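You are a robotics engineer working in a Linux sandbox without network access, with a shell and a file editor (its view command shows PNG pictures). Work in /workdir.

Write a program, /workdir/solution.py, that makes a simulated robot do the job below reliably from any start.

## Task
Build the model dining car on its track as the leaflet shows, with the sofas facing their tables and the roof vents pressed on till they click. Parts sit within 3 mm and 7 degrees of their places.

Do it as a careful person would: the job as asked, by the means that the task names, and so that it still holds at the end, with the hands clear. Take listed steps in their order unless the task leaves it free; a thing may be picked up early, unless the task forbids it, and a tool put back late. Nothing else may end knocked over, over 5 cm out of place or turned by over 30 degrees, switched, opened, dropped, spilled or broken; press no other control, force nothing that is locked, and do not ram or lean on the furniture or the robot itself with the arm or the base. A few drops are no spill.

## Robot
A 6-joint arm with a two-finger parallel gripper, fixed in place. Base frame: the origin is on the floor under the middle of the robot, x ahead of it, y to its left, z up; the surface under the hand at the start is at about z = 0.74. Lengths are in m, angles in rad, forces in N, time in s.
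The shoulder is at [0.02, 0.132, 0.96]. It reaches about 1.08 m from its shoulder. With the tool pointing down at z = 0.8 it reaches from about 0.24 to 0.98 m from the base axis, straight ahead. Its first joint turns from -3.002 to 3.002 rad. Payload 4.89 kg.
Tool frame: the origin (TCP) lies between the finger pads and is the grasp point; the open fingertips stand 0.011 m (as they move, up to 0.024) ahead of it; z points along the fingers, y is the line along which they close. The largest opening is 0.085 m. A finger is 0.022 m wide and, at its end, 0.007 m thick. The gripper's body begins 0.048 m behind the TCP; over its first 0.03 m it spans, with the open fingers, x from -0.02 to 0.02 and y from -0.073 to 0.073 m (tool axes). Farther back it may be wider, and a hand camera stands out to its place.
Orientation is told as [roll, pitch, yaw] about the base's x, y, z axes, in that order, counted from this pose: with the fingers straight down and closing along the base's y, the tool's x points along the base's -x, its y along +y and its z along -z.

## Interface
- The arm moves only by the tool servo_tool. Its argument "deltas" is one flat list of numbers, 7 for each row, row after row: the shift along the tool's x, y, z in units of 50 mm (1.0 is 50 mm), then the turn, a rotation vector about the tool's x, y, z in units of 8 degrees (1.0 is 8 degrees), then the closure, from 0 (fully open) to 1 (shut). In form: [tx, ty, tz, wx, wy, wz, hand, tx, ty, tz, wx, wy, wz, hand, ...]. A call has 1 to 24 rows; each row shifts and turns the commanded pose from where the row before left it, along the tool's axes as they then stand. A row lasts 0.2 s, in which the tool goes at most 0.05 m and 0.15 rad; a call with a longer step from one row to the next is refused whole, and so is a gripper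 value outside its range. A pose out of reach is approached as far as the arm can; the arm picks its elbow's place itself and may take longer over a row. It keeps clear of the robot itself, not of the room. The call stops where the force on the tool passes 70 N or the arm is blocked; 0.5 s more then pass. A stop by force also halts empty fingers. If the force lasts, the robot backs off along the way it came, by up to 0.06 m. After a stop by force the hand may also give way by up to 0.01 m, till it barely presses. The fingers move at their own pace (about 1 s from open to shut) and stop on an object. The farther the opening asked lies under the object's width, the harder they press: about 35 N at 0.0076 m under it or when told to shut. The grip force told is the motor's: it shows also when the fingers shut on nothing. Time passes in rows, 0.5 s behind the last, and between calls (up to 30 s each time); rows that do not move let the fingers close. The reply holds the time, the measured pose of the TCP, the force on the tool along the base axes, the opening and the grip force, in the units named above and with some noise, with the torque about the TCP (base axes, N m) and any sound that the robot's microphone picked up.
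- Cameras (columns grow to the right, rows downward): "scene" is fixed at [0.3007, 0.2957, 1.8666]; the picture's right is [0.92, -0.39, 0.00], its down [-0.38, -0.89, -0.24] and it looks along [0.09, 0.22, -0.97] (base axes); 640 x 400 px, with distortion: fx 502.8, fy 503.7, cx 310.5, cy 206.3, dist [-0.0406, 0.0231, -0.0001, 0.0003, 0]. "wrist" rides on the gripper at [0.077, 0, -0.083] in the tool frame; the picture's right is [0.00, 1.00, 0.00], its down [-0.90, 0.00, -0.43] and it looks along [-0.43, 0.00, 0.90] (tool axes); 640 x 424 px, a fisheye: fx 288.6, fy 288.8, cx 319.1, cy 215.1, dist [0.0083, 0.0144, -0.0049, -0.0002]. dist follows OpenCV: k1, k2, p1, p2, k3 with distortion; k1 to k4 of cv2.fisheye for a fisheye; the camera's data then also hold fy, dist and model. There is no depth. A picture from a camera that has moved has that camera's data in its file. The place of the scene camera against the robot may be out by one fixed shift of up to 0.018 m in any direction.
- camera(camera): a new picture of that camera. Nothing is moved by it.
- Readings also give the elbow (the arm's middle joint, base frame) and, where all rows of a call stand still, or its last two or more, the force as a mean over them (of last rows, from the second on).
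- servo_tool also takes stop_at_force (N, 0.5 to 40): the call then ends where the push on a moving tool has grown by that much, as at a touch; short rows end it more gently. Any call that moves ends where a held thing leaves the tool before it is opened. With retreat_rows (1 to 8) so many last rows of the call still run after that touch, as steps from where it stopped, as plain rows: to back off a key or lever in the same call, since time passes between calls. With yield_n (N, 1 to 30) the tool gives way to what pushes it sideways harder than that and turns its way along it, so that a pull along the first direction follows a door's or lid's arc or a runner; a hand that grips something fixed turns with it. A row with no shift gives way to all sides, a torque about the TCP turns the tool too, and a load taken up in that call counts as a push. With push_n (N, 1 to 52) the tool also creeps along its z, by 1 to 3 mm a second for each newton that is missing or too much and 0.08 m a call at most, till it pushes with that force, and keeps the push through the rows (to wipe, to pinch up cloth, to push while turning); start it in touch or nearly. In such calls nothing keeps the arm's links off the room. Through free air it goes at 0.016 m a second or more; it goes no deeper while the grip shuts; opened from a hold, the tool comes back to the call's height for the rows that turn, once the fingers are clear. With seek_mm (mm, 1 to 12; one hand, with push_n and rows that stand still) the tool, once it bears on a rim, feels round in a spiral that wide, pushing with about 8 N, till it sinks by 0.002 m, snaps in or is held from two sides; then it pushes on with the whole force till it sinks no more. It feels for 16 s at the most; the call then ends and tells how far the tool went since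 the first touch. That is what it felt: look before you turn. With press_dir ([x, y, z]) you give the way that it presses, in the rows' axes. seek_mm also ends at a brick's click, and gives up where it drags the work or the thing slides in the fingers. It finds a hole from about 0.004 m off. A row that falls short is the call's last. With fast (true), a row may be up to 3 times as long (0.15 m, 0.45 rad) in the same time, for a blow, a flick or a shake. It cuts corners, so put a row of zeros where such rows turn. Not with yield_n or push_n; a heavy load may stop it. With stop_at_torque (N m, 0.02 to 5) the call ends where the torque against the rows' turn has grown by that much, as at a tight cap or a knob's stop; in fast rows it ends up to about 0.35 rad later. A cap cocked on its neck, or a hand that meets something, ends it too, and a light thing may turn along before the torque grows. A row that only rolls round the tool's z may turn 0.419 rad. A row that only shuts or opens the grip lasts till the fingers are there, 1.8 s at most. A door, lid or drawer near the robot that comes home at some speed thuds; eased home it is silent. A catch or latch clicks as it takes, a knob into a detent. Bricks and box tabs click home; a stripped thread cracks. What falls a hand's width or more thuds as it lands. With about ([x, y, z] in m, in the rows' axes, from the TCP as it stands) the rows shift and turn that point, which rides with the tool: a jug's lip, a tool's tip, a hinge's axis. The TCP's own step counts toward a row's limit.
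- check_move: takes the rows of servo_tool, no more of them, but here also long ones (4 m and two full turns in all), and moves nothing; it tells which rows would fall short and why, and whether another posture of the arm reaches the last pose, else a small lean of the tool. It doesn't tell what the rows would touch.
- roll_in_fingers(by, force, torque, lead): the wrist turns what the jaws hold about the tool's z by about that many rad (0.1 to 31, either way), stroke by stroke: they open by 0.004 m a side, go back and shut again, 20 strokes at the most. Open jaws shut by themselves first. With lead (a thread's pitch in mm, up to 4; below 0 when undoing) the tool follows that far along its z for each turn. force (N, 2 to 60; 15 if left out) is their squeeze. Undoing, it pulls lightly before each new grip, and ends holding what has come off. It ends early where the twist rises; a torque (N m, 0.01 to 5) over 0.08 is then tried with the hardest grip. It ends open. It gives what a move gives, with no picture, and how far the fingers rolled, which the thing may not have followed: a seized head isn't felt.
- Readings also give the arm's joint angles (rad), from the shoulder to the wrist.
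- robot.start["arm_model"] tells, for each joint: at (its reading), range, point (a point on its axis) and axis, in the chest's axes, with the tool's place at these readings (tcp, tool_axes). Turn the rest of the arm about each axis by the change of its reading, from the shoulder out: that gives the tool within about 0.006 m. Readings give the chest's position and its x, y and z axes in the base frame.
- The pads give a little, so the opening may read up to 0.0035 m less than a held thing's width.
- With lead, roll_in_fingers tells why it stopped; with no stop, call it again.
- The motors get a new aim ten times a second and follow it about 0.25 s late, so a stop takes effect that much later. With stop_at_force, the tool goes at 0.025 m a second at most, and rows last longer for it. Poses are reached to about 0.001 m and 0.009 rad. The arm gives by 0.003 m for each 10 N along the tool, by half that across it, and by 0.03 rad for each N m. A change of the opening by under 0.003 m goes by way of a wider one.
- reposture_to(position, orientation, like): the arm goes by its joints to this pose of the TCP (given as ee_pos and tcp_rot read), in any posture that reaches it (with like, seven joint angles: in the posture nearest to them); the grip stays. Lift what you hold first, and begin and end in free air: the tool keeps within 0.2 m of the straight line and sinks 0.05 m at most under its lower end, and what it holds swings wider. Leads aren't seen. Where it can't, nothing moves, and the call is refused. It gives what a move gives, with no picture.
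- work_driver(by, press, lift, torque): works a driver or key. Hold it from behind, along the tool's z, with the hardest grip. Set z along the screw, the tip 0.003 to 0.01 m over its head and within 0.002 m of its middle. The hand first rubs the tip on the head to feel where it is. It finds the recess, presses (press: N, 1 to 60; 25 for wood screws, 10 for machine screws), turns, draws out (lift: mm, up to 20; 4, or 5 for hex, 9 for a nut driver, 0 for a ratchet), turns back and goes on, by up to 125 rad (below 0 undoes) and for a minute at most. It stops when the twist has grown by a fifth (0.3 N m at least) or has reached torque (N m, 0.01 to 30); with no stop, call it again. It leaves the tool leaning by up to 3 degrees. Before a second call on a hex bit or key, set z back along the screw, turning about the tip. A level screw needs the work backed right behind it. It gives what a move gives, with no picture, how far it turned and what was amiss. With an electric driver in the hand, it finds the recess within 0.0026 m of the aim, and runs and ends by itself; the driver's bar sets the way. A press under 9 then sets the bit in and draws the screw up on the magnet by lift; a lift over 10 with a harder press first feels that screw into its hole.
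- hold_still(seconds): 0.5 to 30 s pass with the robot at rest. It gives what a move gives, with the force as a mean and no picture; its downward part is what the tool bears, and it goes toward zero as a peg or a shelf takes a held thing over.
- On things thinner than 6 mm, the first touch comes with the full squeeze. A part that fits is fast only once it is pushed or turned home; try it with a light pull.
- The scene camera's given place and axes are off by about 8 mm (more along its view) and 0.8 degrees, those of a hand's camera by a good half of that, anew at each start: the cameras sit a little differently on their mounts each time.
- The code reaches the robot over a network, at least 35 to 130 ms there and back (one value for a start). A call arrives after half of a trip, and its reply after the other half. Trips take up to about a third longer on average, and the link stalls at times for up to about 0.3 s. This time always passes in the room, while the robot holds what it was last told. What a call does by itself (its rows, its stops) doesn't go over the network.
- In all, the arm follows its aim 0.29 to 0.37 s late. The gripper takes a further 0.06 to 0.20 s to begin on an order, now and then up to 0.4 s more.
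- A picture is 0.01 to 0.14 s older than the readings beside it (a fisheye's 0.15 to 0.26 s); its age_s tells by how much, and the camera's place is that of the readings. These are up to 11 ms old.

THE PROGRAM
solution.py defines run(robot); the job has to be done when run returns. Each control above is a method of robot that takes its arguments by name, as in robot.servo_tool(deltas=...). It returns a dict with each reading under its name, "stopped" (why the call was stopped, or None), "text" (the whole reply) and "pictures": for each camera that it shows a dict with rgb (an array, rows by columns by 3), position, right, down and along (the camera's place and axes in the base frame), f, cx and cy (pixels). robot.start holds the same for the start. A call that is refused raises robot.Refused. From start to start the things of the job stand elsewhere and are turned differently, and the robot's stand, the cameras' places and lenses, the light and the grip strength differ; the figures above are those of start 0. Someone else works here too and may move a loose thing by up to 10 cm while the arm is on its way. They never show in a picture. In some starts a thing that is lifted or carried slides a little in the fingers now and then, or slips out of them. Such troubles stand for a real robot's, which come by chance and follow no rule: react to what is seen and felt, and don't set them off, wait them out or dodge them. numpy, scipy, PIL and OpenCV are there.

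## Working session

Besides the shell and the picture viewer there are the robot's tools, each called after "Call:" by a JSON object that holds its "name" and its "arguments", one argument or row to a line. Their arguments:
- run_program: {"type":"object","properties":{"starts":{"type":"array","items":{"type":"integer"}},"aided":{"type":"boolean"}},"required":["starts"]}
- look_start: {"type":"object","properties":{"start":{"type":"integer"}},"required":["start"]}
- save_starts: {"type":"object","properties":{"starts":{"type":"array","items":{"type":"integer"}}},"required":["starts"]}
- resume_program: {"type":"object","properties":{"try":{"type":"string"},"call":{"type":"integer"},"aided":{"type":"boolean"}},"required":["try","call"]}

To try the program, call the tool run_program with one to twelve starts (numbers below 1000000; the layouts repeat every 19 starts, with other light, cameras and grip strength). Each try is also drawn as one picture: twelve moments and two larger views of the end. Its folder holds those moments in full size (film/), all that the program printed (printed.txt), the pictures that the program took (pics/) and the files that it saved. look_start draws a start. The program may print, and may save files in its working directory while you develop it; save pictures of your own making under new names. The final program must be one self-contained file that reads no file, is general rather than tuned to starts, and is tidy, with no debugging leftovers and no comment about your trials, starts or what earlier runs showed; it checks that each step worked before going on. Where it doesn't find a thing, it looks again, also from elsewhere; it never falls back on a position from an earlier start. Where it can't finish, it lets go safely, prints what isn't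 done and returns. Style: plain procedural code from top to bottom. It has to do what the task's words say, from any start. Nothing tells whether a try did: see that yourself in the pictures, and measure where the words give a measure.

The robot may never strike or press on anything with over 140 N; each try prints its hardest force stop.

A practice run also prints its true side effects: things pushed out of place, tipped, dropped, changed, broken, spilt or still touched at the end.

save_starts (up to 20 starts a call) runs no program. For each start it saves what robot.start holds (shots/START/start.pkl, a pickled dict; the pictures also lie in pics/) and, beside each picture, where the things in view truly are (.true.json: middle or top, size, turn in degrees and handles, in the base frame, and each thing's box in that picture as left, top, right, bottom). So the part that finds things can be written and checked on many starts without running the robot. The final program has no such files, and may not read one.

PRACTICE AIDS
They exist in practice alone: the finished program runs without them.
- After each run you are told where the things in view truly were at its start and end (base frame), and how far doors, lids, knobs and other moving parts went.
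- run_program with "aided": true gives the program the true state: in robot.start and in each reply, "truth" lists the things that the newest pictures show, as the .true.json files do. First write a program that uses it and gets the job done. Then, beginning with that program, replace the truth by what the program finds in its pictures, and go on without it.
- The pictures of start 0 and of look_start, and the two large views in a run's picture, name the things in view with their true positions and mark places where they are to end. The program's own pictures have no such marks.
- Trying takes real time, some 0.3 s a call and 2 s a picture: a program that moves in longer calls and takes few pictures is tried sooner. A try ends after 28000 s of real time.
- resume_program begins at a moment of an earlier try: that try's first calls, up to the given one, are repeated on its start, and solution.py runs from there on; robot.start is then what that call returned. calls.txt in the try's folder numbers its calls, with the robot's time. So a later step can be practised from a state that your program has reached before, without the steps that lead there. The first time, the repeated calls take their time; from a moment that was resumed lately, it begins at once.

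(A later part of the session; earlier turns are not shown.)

View /workdir/runs/038_start1015/film.png

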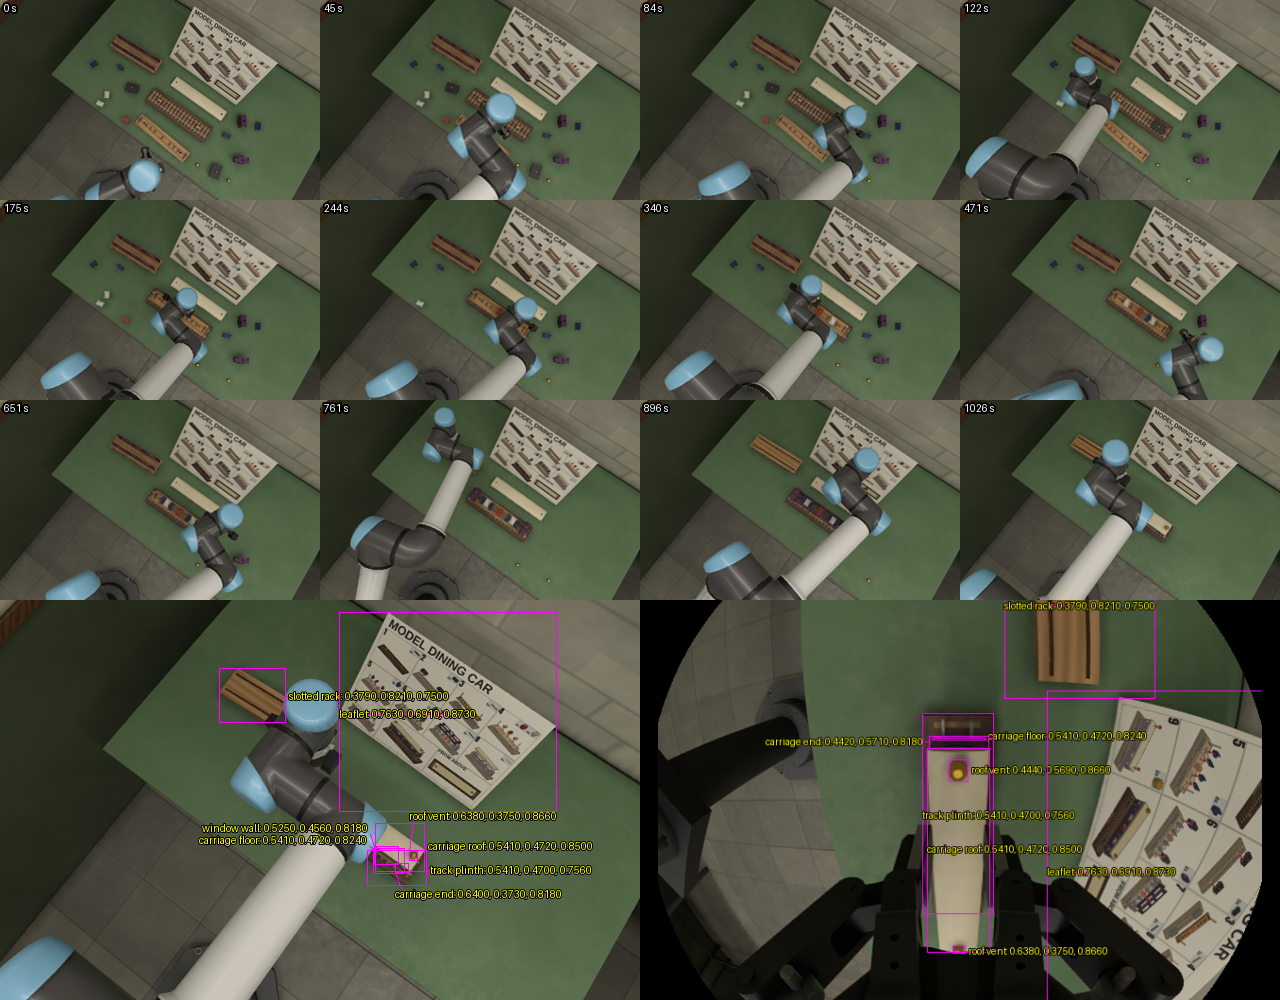

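```bash
cd /workdir; ls runs/038_start1015; ls runs/038_start1015/pics | wc -l; ls runs/038_start1015/film; cat dev/src/f_build.py dev/src/y_main.py
```

```text
calls.txt
film
film.png
pics
printed.txt
solution.py
202
00_0s.png
01_45s.png
02_84s.png
03_122s.png
04_175s.png
05_244s.png
06_340s.png
07_471s.png
08_651s.png
09_761s.png
10_896s.png
11_1026s.png
# ---------------------------------------------------------------- setting a part in its place

# The leaflet's steps: each part with its place on the track (x, y, height over the table, yaw).
STEPS = [
    ('bogie', (PIN_X, 0, 21, 0)), ('bogie', (-PIN_X, 0, 21, 0)),
    ('floor', (0, 0, 43, 0)),
    ('counter', (0, 0, 53, 0)), ('table', (72, 0, 53, 0)), ('table', (-72, 0, 53, 0)),
    ('sofa', (46, 0, 53, 0)), ('sofa', (98, 0, 53, np.pi)),
    ('sofa', (-46, 0, 53, np.pi)), ('sofa', (-98, 0, 53, 0)),
    ('end', (ROD_X, 0, 53, np.pi)), ('end', (-ROD_X, 0, 53, 0)),
    ('wall', (0, SLOT_Y, 53, 0)), ('wall', (0, -SLOT_Y, 53, 0)),
    ('roof', (0, 0, 103, 0)),
    ('vent', (ROD_X, 0, 118, 0)), ('vent', (-ROD_X, 0, 118, 0))]

# The height over its seat at which a part first meets its guides, and how far out these are.
GUIDES = dict(bogie=(8, 15), floor=(8.5, 112), counter=(5.2, 15), table=(5.2, 15), sofa=(5.2, 15),
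              end=(73.2, 15), wall=(50, 131), roof=(23.2, 137), vent=(8.2, 0))


def between(right, left, z):
    return at(*(right[:2] + left[:2]) / 2, z, heading(right - left))


def seat_of(cell, kind, place):
    """Where the part goes, reckoned from the parts that carry it as they were last seen."""
    x, y, z, yaw = place
    if kind == 'bogie':
        return cell['track']['pose'] @ at(*place)
    if kind == 'floor':
        return between(*(bogie['pose'][:3, 3] for bogie in things_of(cell, 'bogie', True)), cell['table'] + z)
    if kind == 'wall':
        right, left = (end['pose'] for end in things_of(cell, 'end', True))
        return between(apply(right, (SLOT_X, -y, 0)), apply(left, (SLOT_X, y, 0)), cell['table'] + z)
    return things_of(cell, 'floor', True)[0]['pose'] @ at(x, y, z - 43, yaw)


def in_seat(thing, seat):
    span = GUIDES[thing['kind']][1]
    return thing['pose'][2, 2] > 0.996 and any(
        max(offset(pose, seat, span)) < 2.3 for pose in twins_of(thing['kind'], thing['pose']))


def measure_car(cell, picture):
    """Measure anew the parts of the car that carry others: they shift a little within their play."""
    for kind in ('bogie', 'floor', 'end'):
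        for thing in things_of(cell, kind, True):
            if apart(thing['pose'], picture['tool']) < SHAPES[kind]['radius'] + 95:
                pose, quality = refit(cell, picture, thing)
                if quality > 0.6:
                    thing['pose'] = pose


def check_furniture(cell, picture):
    """Take furniture that has been knocked off its seat for lost, as long as no wall bars the way to it."""
    if things_of(cell, 'wall', True):
        return
    for thing in [thing for kind in ('counter', 'table', 'sofa') for thing in things_of(cell, kind, True)]:
        if colour_share(cell, picture, thing)[0] > 0.7 and refit(cell, picture, thing)[1] < 0.33:
            print(f"A {thing['kind']} is no longer in its place.")
            lose(cell, thing)


def inspect_car(cell):
    """Look down on each end of the car: at the slots for the walls, the rods for the roof and the furniture."""
    for end in things_of(cell, 'end', True):
        if picture := look_from(cell, [end['pose'] @ tool_pose((0, 0, 115), yaw) for yaw in (np.pi, 0)]):
            measure_car(cell, picture)
            check_furniture(cell, picture)


def measure_in_hand(cell, picture):
    """See how the held part sits in the fingers; it may have slid down on the way."""
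    held, tool = cell['held'], picture['tool']
    fits = []
    for slide in (0,) if held['kind'] == 'wall' else (0, 2, 4, 6, 9, 12):
        held['pose'] = tool @ at(z=slide) @ held['in hand']
        spread = (0.3, 0.2, 1, 0.001, 0.01, 0.002) if slide else (0.3, 0.2, 0.05, 0.001, 0.002, 0.002)
        held['pose'], quality = fit_edges(cell, [picture], held, spread, (3, 2, 1.5), tool)
        fits.append((quality + 4 * colour_overlap(cell, picture, held) + 0.2 * (slide == 0), quality, held['pose']))
    _, quality, held['pose'] = max(fits, key=lambda fit: fit[0])
    if quality < 0.2:
        raise Mishap('it sits askew in the fingers')
    held['in hand'] = inverse(tool) @ held['pose']


def level_wall(cell, seat, top):
    """Bear the held wall on both ends, just inside their slots: that levels it and tells how low it hangs."""
    held = cell['held']
    inward = (things_of(cell, 'floor', True)[0]['pose'][:2, 3] - seat[:2, 3]) / 4
    move_to(cell, at(*inward, top + 10) @ seat @ inverse(held['in hand']), step=5)
    if move_up(cell, -18, step=1, stop_at_force=2.5):
        raise Mishap('it did not come to bear on the ends')
    held['in hand'] = inverse(cell['tool']) @ at(z=seat[2, 3] + top - held['pose'][2, 3]) @ held['pose']
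    move_up(cell, 4)


def lower(cell, seat, entry):
    """Let the held part down by feel; returns how high over its seat it came to bear."""
    held, stops = cell['held'], 0
    follow(cell, [cell['aim']], rest=4)
    free, free_moment = cell['force'], cell['moment']
    height = held['pose'][2, 3] - seat[2, 3]
    while height > -4:
        entering = height > entry - 4.5
        drop, step = (height + 5, 0.8) if height < 13 else (4, 1) if entering else (min(height - 9, 20), 3)
        stops += not move_up(cell, -drop, step, rest=5, stop_at_force=3)
        height, push = held['pose'][2, 3] - seat[2, 3], cell['force'] - free
        # A wall that catches at one end would only pivot in the fingers, under very little force.
        twist = abs((cell['moment'] - free_moment) @ seat[:3, 1])
        caught = held['kind'] == 'wall' and entering and 0.13 * push[2] + twist > 0.12
        if caught or stops > 2 or stops and (height < 0.8 or height > entry - 1.5):
            break
        if np.linalg.norm(push[:2]) > 1:
            move_to(cell, at(*0.2 * push[:2]) @ cell['aim'])
    return height


def clicked(cell):
    return 'snap' in cell['sounds'] or 'click' in cell['sounds']


def press_home(cell):
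    """Press the held vent down on its rod till it clicks."""
    for force in (6, 12, 18):
        if not clicked(cell):
            follow(cell, [cell['aim']], rest=9, push_n=force)
            cell['aim'] = cell['tool']
    return clicked(cell)


def insert(cell, kind, place):
    """Carry the held part to its place and set it in, trying a little aside where it catches."""
    held, (entry, span) = cell['held'], GUIDES[kind]
    travel(cell, at(z=entry + 12) @ seat_of(cell, kind, place) @ inverse(held['in hand']))
    for x, y in ((0, 0), (0, 0), (0.8, 0), (-0.8, 0), (0, 0.7), (0, -0.7), (1.5, 0), (-1.5, 0)):
        picture = photograph(cell)
        measure_in_hand(cell, picture)
        measure_car(cell, picture)
        seat = seat_of(cell, kind, place) @ at(x, y)
        if kind == 'wall':
            level_wall(cell, seat, entry)
        hover = at(z=entry + (2 if kind == 'wall' else 4)) @ seat @ inverse(held['in hand'])
        move_to(cell, hover, step=5)
        settle(cell, hover, 0.75 + span / 300, span)
        cell['sounds'] = ''
        height = lower(cell, seat, entry)
        if press_home(cell) if kind == 'vent' and height < entry - 2 else abs(height) < 3.3:
            return
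        move_up(cell, entry + 13 - (held['pose'][2, 3] - seat[2, 3]), step=5)
    raise Mishap('it would not go in')


def sits_well(cell, thing, place):
    """Check in a picture that the part that has just been let go sits in its place."""
    picture = photograph(cell)
    measure_car(cell, picture)
    thing['pose'] = seat = seat_of(cell, thing['kind'], place)
    thing['pose'], quality = refit(cell, picture, thing)
    check_furniture(cell, picture)
    return quality > 0.5 and colour_share(cell, picture, thing)[1] > 0.25 and in_seat(thing, seat)


def steps_left(cell):
    return [step for step in STEPS if not any(thing.get('step') == step for thing in cell['things'])]


def try_part(cell, kind, place):
    """One try at a step; returns the part once it is seen in its seat, or None if there is more to do first."""
    if cell['held']:
        set_down(cell)
    if kind in ('wall', 'roof'):
        inspect_car(cell)
        if steps_left(cell)[0] != (kind, place):
            return None
    seat = seat_of(cell, kind, place)
    thing = find_part(cell, kind, seat)
    if in_seat(thing, seat):
        return thing
    grip = choose_grip(cell, thing, seat)
    if not grip:
        make_room(cell, thing, seat)
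        return None
    pick_up(cell, thing, grip)
    draw_out(cell)
    if grip['rest'] is not None:
        set_down(cell)
        return None
    insert(cell, kind, place)
    let_go(cell)
    if kind == 'vent' or sits_well(cell, thing, place):
        return thing
    lose(cell, thing)
    raise Mishap('it does not seem to sit right')


def build(cell):
    """Carry out the leaflet's steps in their order, trying again where one goes wrong or comes undone."""
    tries = dict.fromkeys(STEPS, 0)
    while steps := steps_left(cell):
        kind, place = step = steps[0]
        cell['tries'] = tries[step]
        tries[step] += 1
        if tries[step] > 14:
            raise Unfinished(f'the {kind} could not be put in its place')
        try:
            if thing := try_part(cell, kind, place):
                thing.update(pose=seat_of(cell, kind, place), placed=True, step=step)
                cell['failed poses'] = []
        except (Mishap, cell['robot'].Refused) as trouble:
            print(f'The {kind}: {trouble}.')


# ---------------------------------------------------------------- the job

def survey(cell):
    """Find the track, calibrate the camera on it, and find the parts."""
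    cell['track'] = find_track(cell)
    calibrate(cell)
    cell['things'] = [cell['track']]
    search_table(cell, NEEDED)
    cell['table edges'] = ConvexHull(obstacle_points(cell)[1:, :2]).equations
    if not things_of(cell, 'rack'):
        raise Mishap('the rack with the walls was not found')
    stand = things_of(cell, 'rack')[0]
    stand = look_at(cell, stand) or stand
    cell['things'] += [dict(stand, kind='wall', pose=stand['pose'] @ at(0, RACK_Y * side, RACK_Z)) for side in BOTH]
    stand.update(kind='empty_rack', placed=True)


def prepare(cell):
    for _ in range(3):
        try:
            return survey(cell)
        except (Mishap, cell['robot'].Refused) as trouble:
            print(f'While looking round: {trouble}.')
    raise Unfinished('the table could not be surveyed')


def clear_away(cell):
    """Lay down what the hand still holds, at the last just where it is, and lift the hand clear."""
    for attempt in range(3):
        try:
            if cell['held'] and attempt < 2:
                set_down(cell)
            elif cell['held']:
                move_up(cell, cell['table'] - cell['tool'][2, 3], step=3, stop_at_force=3)
                let_go(cell)
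            move_up(cell, max(cell['table'] + 260 - cell['tool'][2, 3], 0), step=25)
            return
        except (Mishap, cell['robot'].Refused) as trouble:
            print(f'While clearing away: {trouble}.')


def run(robot):
    cell = {'robot': robot, 'things': [], 'held': None, 'lost': {}, 'failed poses': [], 'closure': 0.0, 'sounds': '',
            'table': 740.0, 'table tone': np.array([-0.2, -0.35, 4.4]), 'camera fix': np.eye(4),
            'reading offset': np.zeros(3)}
    note_reading(cell, robot.start)
    cell['mount'] = inverse(cell['tool']) @ given_pose(robot.start['pictures']['wrist'])
    try:
        prepare(cell)
        build(cell)
        print('The dining car is built.')
    except Unfinished as trouble:
        print(f'Not finished: {trouble}. Not in place:', ', '.join(kind for kind, _ in steps_left(cell)))
    clear_away(cell)
```

```bash
cd /workdir; ls runs/038_start1015/pics | head -8; cat runs/038_start1015/pics/$(ls runs/038_start1015/pics | grep json | tail -20 | head -1); cat dev/off.py; cat /tmp/v2.py; ls dev /tmp/*.py
```

```text
000_scene.json
000_scene.png
000_wrist.json
000_wrist.png
002_wrist.json
002_wrist.png
006_wrist.json
006_wrist.png
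{"position": [0.5786, 0.4036, 0.9902], "right": [-0.7056, -0.7086, 0.0006], "down": [-0.6398, 0.6375, 0.4292], "along": [-0.3045, 0.3026, -0.9032], "f": 288.6, "cx": 319.1, "cy": 215.1, "fy": 288.8, "dist": [0.0083, 0.0144, -0.0049, -0.0002], "model": "fisheye", "age_s": 0.219}# offline helpers: loads the program's source into this namespace
import sys,time,glob,pickle,json; sys.path.insert(0,'/workdir/dev')
for _f in sorted(glob.glob('/workdir/dev/src/[a-y]*.py')): exec(compile(open(_f).read(),_f,'exec'))
import cam
np.set_printoptions(precision=2,suppress=True,linewidth=200)
FIX0=rigid((.12,.29,-6.45),(-2.4e-3,-6.37e-3,3.44e-3))
def toolof(r):
    t=at(*np.array(r['ee_pos'])*1000); t[:3,:3]=Rotation.from_euler('xyz',r['tcp_rot']).as_matrix()@np.diag([-1,1,-1]); return t
MOUNT=rigid((77,0,-83),np.array([-348.6,-348.8,1543.8])/1000)
def newcell(r,fix=np.eye(4),gap=85): return {'mount':MOUNT,'held':None,'tool':toolof(r),'gap':gap,'camera fix':fix,'table':740.,'things':[],'table tone':np.array([-.2,-.35,4.4])}
COL=np.array([(0,0,0),(0,110,0),(70,70,70),(150,150,150),(255,255,255),(230,190,130),(120,60,20),(0,60,255),(200,0,255),(255,230,0),(255,0,0)],np.uint8)
def draw(cell,pic,things,z=1,im=None,col=(0,255,255)):
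    if im is None: im=cv2.resize((255*(pic['image']/255.)**.65).astype(np.uint8),None,fx=z,fy=z,interpolation=cv2.INTER_CUBIC)
    for t in things:
        p,_,_=visible_edges(SHAPES[t['kind']]['solids'],apply(inverse(t['pose']),camera_pose(cell,pic)[:3,3]))
        for u in (project(cell,pic,apply(t['pose'],p))+.5)*z-.5: cv2.circle(im,(int(u[0]*16),int(u[1]*16)),8+2*z,col,-1,cv2.LINE_AA,4)
    return im
def grid(n,a,k=3):
    a=a+[a[0]*0]*(-len(a)%k); cam.save(n,np.vstack([np.hstack(a[i:i+k]) for i in range(0,len(a),k)]))
def xya(p): return np.array([p[0,3],p[1,3],p[2,3],np.degrees(heading(p[:3,0]))])
KIND={'bogie':'bogie','carriage floor':'floor','model sofa':'sofa','model table':'table','model counter':'counter','carriage end':'end','window wall':'wall','carriage roof':'roof','roof vent':'vent'}
def loadp(run,n):
    d=pickle.load(open(glob.glob(f'/workdir/runs/{run}/p{n:03d}.pkl')[0],'rb')); d['shot']['rgb']=cv2.imdecode(d['shot']['rgb'],1); cell=d['cell']; cell['truth']=d['truth']; cell['calls']=d['calls']; cell.setdefault('mount',MOUNT)
    return cell,prepare_picture(cell,d['shot']),d['shot']
def v6(p): return np.r_[p[:3,3],turn_of(p)*1000]
def errdraw(cell,pic,thing,pose=None,z=3,box=None,size=600):
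    pose=thing['pose'] if pose is None else pose
    e=find_edges(cell,pic,thing,pose,1.5); r,_=edge_errors(cell,e,pose,pose); uv=project(cell,pic,apply(pose,e['points']))
    ctr=(uv.min(0)+uv.max(0))/2 if box is None else np.array(box)
    if z is None: z=size/(np.ptp(uv,axis=0).max()+24)
    M=np.array([[z,0,size/2-z*ctr[0]],[0,z,size/2-z*ctr[1]]])
    im=cv2.warpAffine((255*(pic['image']/255.)**.6).astype(np.uint8),M,(size,size),flags=cv2.INTER_CUBIC)
    for u,x,w in zip(uv,r,e['weights']):
        p=M@[*u,1]; cv2.circle(im,(int(p[0]*16),int(p[1]*16)),20,(0,0,255) if w<0.1 else (0,255,255) if abs(x)<0.4 else (255,0,0),-1,cv2.LINE_AA,4)
    return im
exec(open('/workdir/dev/off.py').read())
def raw(run,n):
    c,p,_=loadp(run,n); im=(255*(p['image']/255.)**.65).astype(np.uint8); cv2.putText(im,f'{run[4:]} p{n}',(10,20),0,.6,(255,255,0),2); return im
if __name__=='__main__':
    grid('/tmp/a.png',[raw(sys.argv[1]+'_start'+a.split(':')[0],int(a.split(':')[1])) for a in sys.argv[2:]],3)
/tmp/c.py
/tmp/d.py
/tmp/d1.py
/tmp/d2.py
/tmp/drops.py
/tmp/e1.py
/tmp/e2.py
/tmp/e3.py
/tmp/ft.py
/tmp/ft2.py
/tmp/l3.py
/tmp/m.py
/tmp/m2.py
/tmp/mv.py
/tmp/o.py
/tmp/ph.py
/tmp/q.py
/tmp/q2.py
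/tmp/q3.py
/tmp/q4.py
/tmp/t1.py
/tmp/t2.py
/tmp/trk.py
/tmp/unused.py
/tmp/v.py
/tmp/v2.py
/tmp/w.py
/tmp/w1.py
/tmp/w2.py
/tmp/w3.py
/tmp/w4.py
/tmp/w5.py
/tmp/w6.py
/tmp/w7.py
/tmp/x.py

dev:
P1.pkl
P2.pkl
P3.pkl
brief.sh
bund.py
cam.py
ed.py
g1.py
g2.py
g3.py
g4.py
g5.py
lay.pkl
lay.py
leafmos.py
make.sh
off.py
solution_038.py
src
src_024
src_025
src_029
src_032
src_033
src_034
src_035
src_036
src_038
src_v1
t10.py
t11.py
t3.py
t4.py
t5.py
t6.py
t7.py
t8.py
t9.py
t_grip.py
t_grip2.py
t_l2.py
t_lane.py
t_loc.py
t_ref.py
t_right.py
t_wall.py
t_wall2.py
things0.pkl
v1.py
v2.py
x1.py
x_flip.py
xlib.py
```

```bash
cd /workdir; sed -n 1,400p dev/src/b_vision.py
```

```text
# ---------------------------------------------------------------- pictures

# Colour, then log(red / green), log(blue / green) and log(brightness), all against the table's.
PALETTE = np.array([
    (GREEN, 0.0, 0.0, 0.0), (GREEN, 0.03, 0.0, -0.7),
    (DARK, 0.23, 0.29, -0.5), (DARK, 0.2, 0.22, -1.0), (DARK, 0.1, 0.06, -1.6),
    (GREY, 0.23, 0.24, 0.05), (WHITE, 0.25, 0.19, 0.6),
    (TAN, 0.45, -0.05, 0.25), (TAN, 0.46, -0.13, -0.15),
    (BROWN, 0.48, 0.07, -0.45), (BROWN, 0.4, 0.16, -0.15), (BROWN, 0.45, -0.25, -1.1),
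    (BLUE, -0.05, 0.63, -0.4), (BLUE, -0.24, 0.55, -1.0), (BLUE, 0.03, 0.5, 0.0),
    (PURPLE, 0.72, 0.78, -0.7), (PURPLE, 0.45, 0.54, 0.0), (PURPLE, 0.56, 0.57, -1.3),
    (BRASS, 0.45, -0.5, 0.2), (BRASS, 0.42, -0.85, -0.6),
    (RED, 1.25, 0.1, -0.6), (RED, 0.85, 0.12, -0.1)])


def colour_labels(cell, image):
    logs = np.log(cv2.GaussianBlur(image, (0, 0), 0.7) + 4)
    tones = np.dstack([logs[..., 0] - logs[..., 1], logs[..., 2] - logs[..., 1], logs.mean(2)])
    greenish = (tones[..., 0] < -0.08) & (tones[..., 1] < -0.2) & (image[..., 1] > 55)
    if greenish.mean() > 0.03:
        cell['table tone'] = np.median(tones[greenish], axis=0)
    tones = (tones - cell['table tone']) * (1, 1, 0.3)
    samples = PALETTE[:, 1:] * (1, 1, 0.3)
    nearest = ((samples ** 2).sum(1) - 2 * tones @ samples.T).argmin(2)
    return PALETTE[nearest, 0].astype(np.uint8)


def given_pose(shot):
    pose = at(*np.array(shot['position']) * 1000)
    pose[:3, :3] = Rotation.from_matrix(np.array([shot['right'], shot['down'], shot['along']]).T).as_matrix()
    return pose


def prepare_picture(cell, shot):
    """A hand camera's picture with its colour labels; what the hand covers is HIDDEN."""
    image, given = shot['rgb'].astype(np.float32), given_pose(shot)
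    picture = dict(image=image, given=given, tool=given @ inverse(cell['mount']), hand=hand_solids(cell['gap'])[:7],
                   focal=np.array([shot['f'], shot['fy']]), centre=np.array([shot['cx'], shot['cy']]),
                   dist=shot['dist'], labels=colour_labels(cell, image))
    rows, columns = np.indices(image.shape[:2])
    hidden = (np.hypot(columns - shot['cx'], rows - shot['cy']) > 1.08 * shot['f']).astype(np.uint8)
    for part in picture['hand']:
        outline = np.linspace(part['ends'][:, 0], part['ends'][:, 1], 6).reshape(-1, 3)
        pixels = project(cell, picture, apply(picture['tool'], outline))
        cv2.fillConvexPoly(hidden, cv2.convexHull(pixels.astype(np.int32)), 1)
    picture['labels'][cv2.dilate(hidden, np.ones((5, 5))) > 0] = HIDDEN
    return picture


def camera_pose(cell, picture):
    return picture['given'] @ cell['camera fix']


def fisheye(picture, points):
    off_axis = np.hypot(points[:, 0], points[:, 1]) + 1e-9
    angle = np.arctan2(off_axis, points[:, 2])
    bent = angle * np.polyval([*picture['dist'][3::-1], 1], np.minimum(angle, 1.5) ** 2)
    return points[:, :2] * (bent / off_axis)[:, None] * picture['focal'] + picture['centre']


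def project(cell, picture, points):
    return fisheye(picture, apply(inverse(camera_pose(cell, picture)), points))


def plan_view(cell, picture, low, high, z, step):
    """The picture's labels on the level plane at z, between two corners."""
    x, y = np.meshgrid(np.arange(low[0], high[0], step), np.arange(low[1], high[1], step))
    pixels = project(cell, picture, np.c_[x.ravel(), y.ravel(), np.full(x.size, z)])
    return cv2.remap(picture['labels'], pixels.reshape(*x.shape, 2).astype(np.float32), None,
                     cv2.INTER_NEAREST, borderValue=HIDDEN)


# ---------------------------------------------------------------- finding things by their outlines

def match_outline(cell, picture, kind, poses, reach):
    """Slide each pose level by up to reach till its outline covers the part's colours best.

    Returns (overlap, share of table around it, pose) for each pose, the best first.
    """
    model = SHAPES[kind]
    eye = camera_pose(cell, picture)[:3, 3]
    z = apply(poses[0], model['corners'])[:, 2].min() + 10
    step = 0.5 + model['radius'] / 80
    outlines = []
    for pose in poses:
        rays = [apply(pose, part['corners']) - eye for part in model['outline']]
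        outlines.append([eye[:2] + ray[:, :2] * (z - eye[2]) / np.minimum(ray[:, 2:], -30) for ray in rays])
    extent = np.vstack([points for outline in outlines for points in outline])
    low, high = extent.min(0) - 9 * step, extent.max(0) + 9 * step
    if (high - low).max() > 700 * step:
        return []
    labels = plan_view(cell, picture, low - reach, high + reach, z, step)
    own, table, seen = (layer.astype(np.float32) for layer in
                        (np.isin(labels, model['colours']), labels == GREEN, labels != HIDDEN))
    matches = []
    for pose, outline in zip(poses, outlines):
        inside = np.zeros(((high - low) / step).astype(int)[::-1], np.float32)
        for points in outline:
            cv2.fillConvexPoly(inside, cv2.convexHull(((points - low) / step * 8).astype(np.int32)), 1, shift=3)
        ring = cv2.dilate(inside, np.ones((15, 15))) - inside
        covered, area, spill = (cv2.matchTemplate(layer, mask, cv2.TM_CCORR)
                                for layer, mask in ((own, inside), (seen, inside), (own, ring)))
        overlap = covered / (area + spill + 0.25 * (inside.sum() - area) + 1)
        row, column = np.unravel_index(overlap.argmax(), overlap.shape)
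        around = np.s_[row:row + ring.shape[0], column:column + ring.shape[1]]
        on_table = (table[around] * ring).sum() / ((seen[around] * ring).sum() + 1)
        matches.append((overlap[row, column], on_table, at(column * step - reach, row * step - reach) @ pose))
    return sorted(matches, key=lambda match: -match[0])


def colour_blobs(cell, picture, kind):
    """Where on the table the picture shows about enough of the part's main colour."""
    model = SHAPES[kind]
    eye = camera_pose(cell, picture)[:3, 3]
    span = 1.7 * (eye[2] - cell['table'])
    step = span / 300
    labels = plan_view(cell, picture, eye - span, eye + span, cell['table'] + min(model['height'] / 2, 25), step)
    mask = np.isin(labels, model['main']).astype(np.uint8)
    join = int(model['radius'] / 12 / step) * 2 + 1
    mask = cv2.morphologyEx(cv2.morphologyEx(mask, cv2.MORPH_CLOSE, np.ones((join, join))),
                            cv2.MORPH_OPEN, np.ones((join + 2, join + 2)))
    _, blobs, stats, centres = cv2.connectedComponentsWithStats(mask)
    footprint = np.prod(np.ptp(model['corners'][:, :2], axis=0)) / step ** 2
    rim = cv2.dilate(blobs.astype(np.uint16), np.ones((9, 9))) * (mask == 0)
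    beside_table = (np.bincount(rim[labels == GREEN], minlength=len(stats))
                    > 0.2 * np.bincount(rim[labels != HIDDEN], minlength=len(stats)))
    sized = (stats[:, 4] > 0.25 * footprint) & (stats[:, 4] < 5 * footprint)
    return eye[:2] - span + centres[1:][(sized & beside_table)[1:]] * step


# ---------------------------------------------------------------- measuring things by their edges

def visible_edges(solids, eye):
    """Points about 2.5 pixels apart on the edges that show from eye, their directions and weights.

    The edges of the grey steel rails are left out: their glints would mislead.
    """
    ends, normals = (np.vstack([part[key] for part in solids if part['colour'] != GREY])
                     for key in ('ends', 'normals'))
    facing = np.einsum('ekj,ej->ek', normals, eye - ends[:, 0]) > 0
    sharp = (normals[:, 0] * normals[:, 1]).sum(1) < 0.5
    ends = ends[(facing[:, 0] != facing[:, 1]) | (facing.all(1) & sharp)]
    lengths = np.linalg.norm(ends[:, 1] - ends[:, 0], axis=1)
    counts = (115 * lengths / np.linalg.norm(ends.mean(1) - eye, axis=1) + 0.7).astype(int)
    edge = np.repeat(np.arange(len(ends)), counts)
    share = (np.arange(len(edge)) - (np.cumsum(counts) - counts)[edge] + 0.5) / counts[edge]
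    points = ends[edge, 0] + share[:, None] * (ends[edge, 1] - ends[edge, 0])
    along = (ends[edge, 1] - ends[edge, 0]) / lengths[edge, None]
    aside = np.cross(points - eye, along) * 0.0003
    (depth_a, colour_a, normal_a), (depth_b, colour_b, normal_b) = (
        cast(solids, eye, points - eye + aside * s) for s in BOTH)
    depth_a, depth_b = np.minimum(depth_a, 9), np.minimum(depth_b, 9)
    plain = (colour_a == colour_b) & ((normal_a * normal_b).sum(1) > 0.6) & (abs(depth_a - depth_b) < 0.02)
    shows = (np.maximum(depth_a, depth_b) > 0.995) & ~plain
    return points[shows], along[shows], np.where(colour_a == colour_b, 0.5, 1.0)[shows]


def unobstructed(cell, picture, thing, points):
    """Which points the hand and the other things leave in view."""
    eye = camera_pose(cell, picture)[:3, 3]
    clear = np.ones(len(points), bool)
    others = [(SHAPES[other['kind']]['solids'], other['pose']) for other in cell['things'] if other is not thing]
    for solids, pose in [(picture['hand'], picture['tool']), *others]:
        origin = apply(inverse(pose), eye)
        rays = apply(inverse(pose), points) - origin
        corners = np.vstack([part['corners'] for part in solids])
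        with np.errstate(divide='ignore', invalid='ignore'):
            slabs = np.sort([(corners.min(0) - origin) / rays, (corners.max(0) - origin) / rays], axis=0)
        close = clear & (slabs[0].max(1) < np.minimum(slabs[1].min(1), 1))
        if close.any():
            clear[close] = cast(solids, origin, rays[close])[0] > 0.995
    return clear


def find_edges(cell, picture, thing, pose, reach):
    """For points on the thing's edges, the edge that the picture shows within reach pixels."""
    eye = camera_pose(cell, picture)[:3, 3]
    points, along, weights = visible_edges(SHAPES[thing['kind']]['solids'], apply(inverse(pose), eye))
    pixels = project(cell, picture, apply(pose, points))
    use = ((pixels > 5) & (pixels < np.array(picture['labels'].shape[::-1]) - 6)).all(1)
    use &= np.linalg.norm((pixels - picture['centre']) / picture['focal'], axis=1) < 1.02
    use[use] = unobstructed(cell, picture, thing, apply(pose, points[use]))
    if use.sum() < 8:
        return None
    points, pixels, weights = points[use], pixels[use], weights[use]
    tangents = project(cell, picture, apply(pose, points + 0.05 * along[use])) - pixels
    tangents /= np.linalg.norm(tangents, axis=1, keepdims=True)
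    normals = tangents[:, ::-1] * (-1, 1)
    offsets = np.arange(-reach - 1.5, reach + 1.6, 0.5)
    lines = pixels[:, None] + offsets[:, None] * normals[:, None]
    profile = sum(cv2.remap(picture['image'], (lines + s * tangents[:, None]).astype(np.float32), None,
                            cv2.INTER_CUBIC) for s in (-1, 0, 1)) / 3
    slope = np.linalg.norm(profile[:, 3:] - profile[:, :-3], axis=2)
    offsets = offsets[1:-4] + 0.75
    before, here, after = slope[:, :-2], slope[:, 1:-1], slope[:, 2:]
    merit = ((here > before) & (here >= after)) * np.sqrt(here) * np.exp(-0.5 * (offsets / reach) ** 2)
    best = np.arange(len(points)), merit.argmax(1)
    found = offsets[best[1]] + 0.25 * (before - after)[best] / np.minimum((before + after - 2 * here)[best], -1e-3)
    strength = np.clip((here[best] - 4) / 20, 0, 1) * (merit[best] > 0)
    return dict(picture=picture, points=points, normals=normals, weights=weights * strength,
                targets=pixels + np.clip(found, -2 * reach, 2 * reach)[:, None] * normals)


def edge_errors(cell, edges, pose, frame):
    """Pixel errors, and how they change as the thing moves in frame and as the camera fix does."""
    picture = edges['picture']
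    camera = camera_pose(cell, picture)
    seen = apply(inverse(camera) @ pose, edges['points'])
    errors, *nudged = (((fisheye(picture, seen + nudge) - edges['targets']) * edges['normals']).sum(1)
                       for nudge in np.vstack([np.zeros(3), 0.01 * np.eye(3)]))
    gradient = (np.array(nudged) - errors).T / 0.01
    framed = gradient @ camera[:3, :3].T @ frame[:3, :3]
    levers = apply(inverse(frame) @ pose, edges['points'])
    return errors, np.hstack([framed, np.cross(levers, framed), -gradient, -np.cross(seen, gradient)])


def adjust_pose(cell, edge_sets, pose, frame, spread, moved, scale):
    """Move the pose, and with twelve spreads the camera fix too, onto the edges found."""
    stiffness = 1 / (np.array(spread) + 1e-7) ** 2
    strength = np.concatenate([edges['weights'] for edges in edge_sets])
    for _ in range(2):
        errors, slopes = map(np.concatenate, zip(*(edge_errors(cell, edges, pose, frame) for edges in edge_sets)))
        slopes, change = slopes[:, :len(spread)], np.zeros(len(spread))
        for widen in (4, 2, 1, 1, 1):
            weighted = slopes.T * strength / (1 + ((errors + slopes @ change) / (scale * widen)) ** 2)
            change = -np.linalg.solve(weighted @ slopes + np.diag(stiffness), weighted @ errors + stiffness * moved)
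        pose = frame @ rigid(change[:3], change[3:6]) @ inverse(frame) @ pose
        if len(spread) > 6:
            cell['camera fix'] = cell['camera fix'] @ rigid(change[6:9], change[9:])
        moved = moved + change
    on_edge = np.minimum(4 * strength, 1) * (abs(errors + slopes @ change) < 0.7)
    return pose, moved, on_edge.mean()


def fit_edges(cell, pictures, thing, spread, reaches=(3, 2, 1.5), frame=None):
    """The thing's pose that fits its edges best, and the share of its edges that then show.

    spread tells how far it may shift and turn along the axes of frame; these are the
    base's axes at the thing's own origin unless given.
    """
    pose, moved, quality = thing['pose'], np.zeros(len(spread)), 0.0
    frame = at(*pose[:3, 3]) if frame is None else frame
    for reach in reaches:
        edge_sets = [edges for picture in pictures if (edges := find_edges(cell, picture, thing, pose, reach))]
        if not edge_sets:
            return thing['pose'], 0.0
        pose, moved, quality = adjust_pose(cell, edge_sets, pose, frame, spread, moved, max(0.3, reach / 5))
    return pose, quality
```

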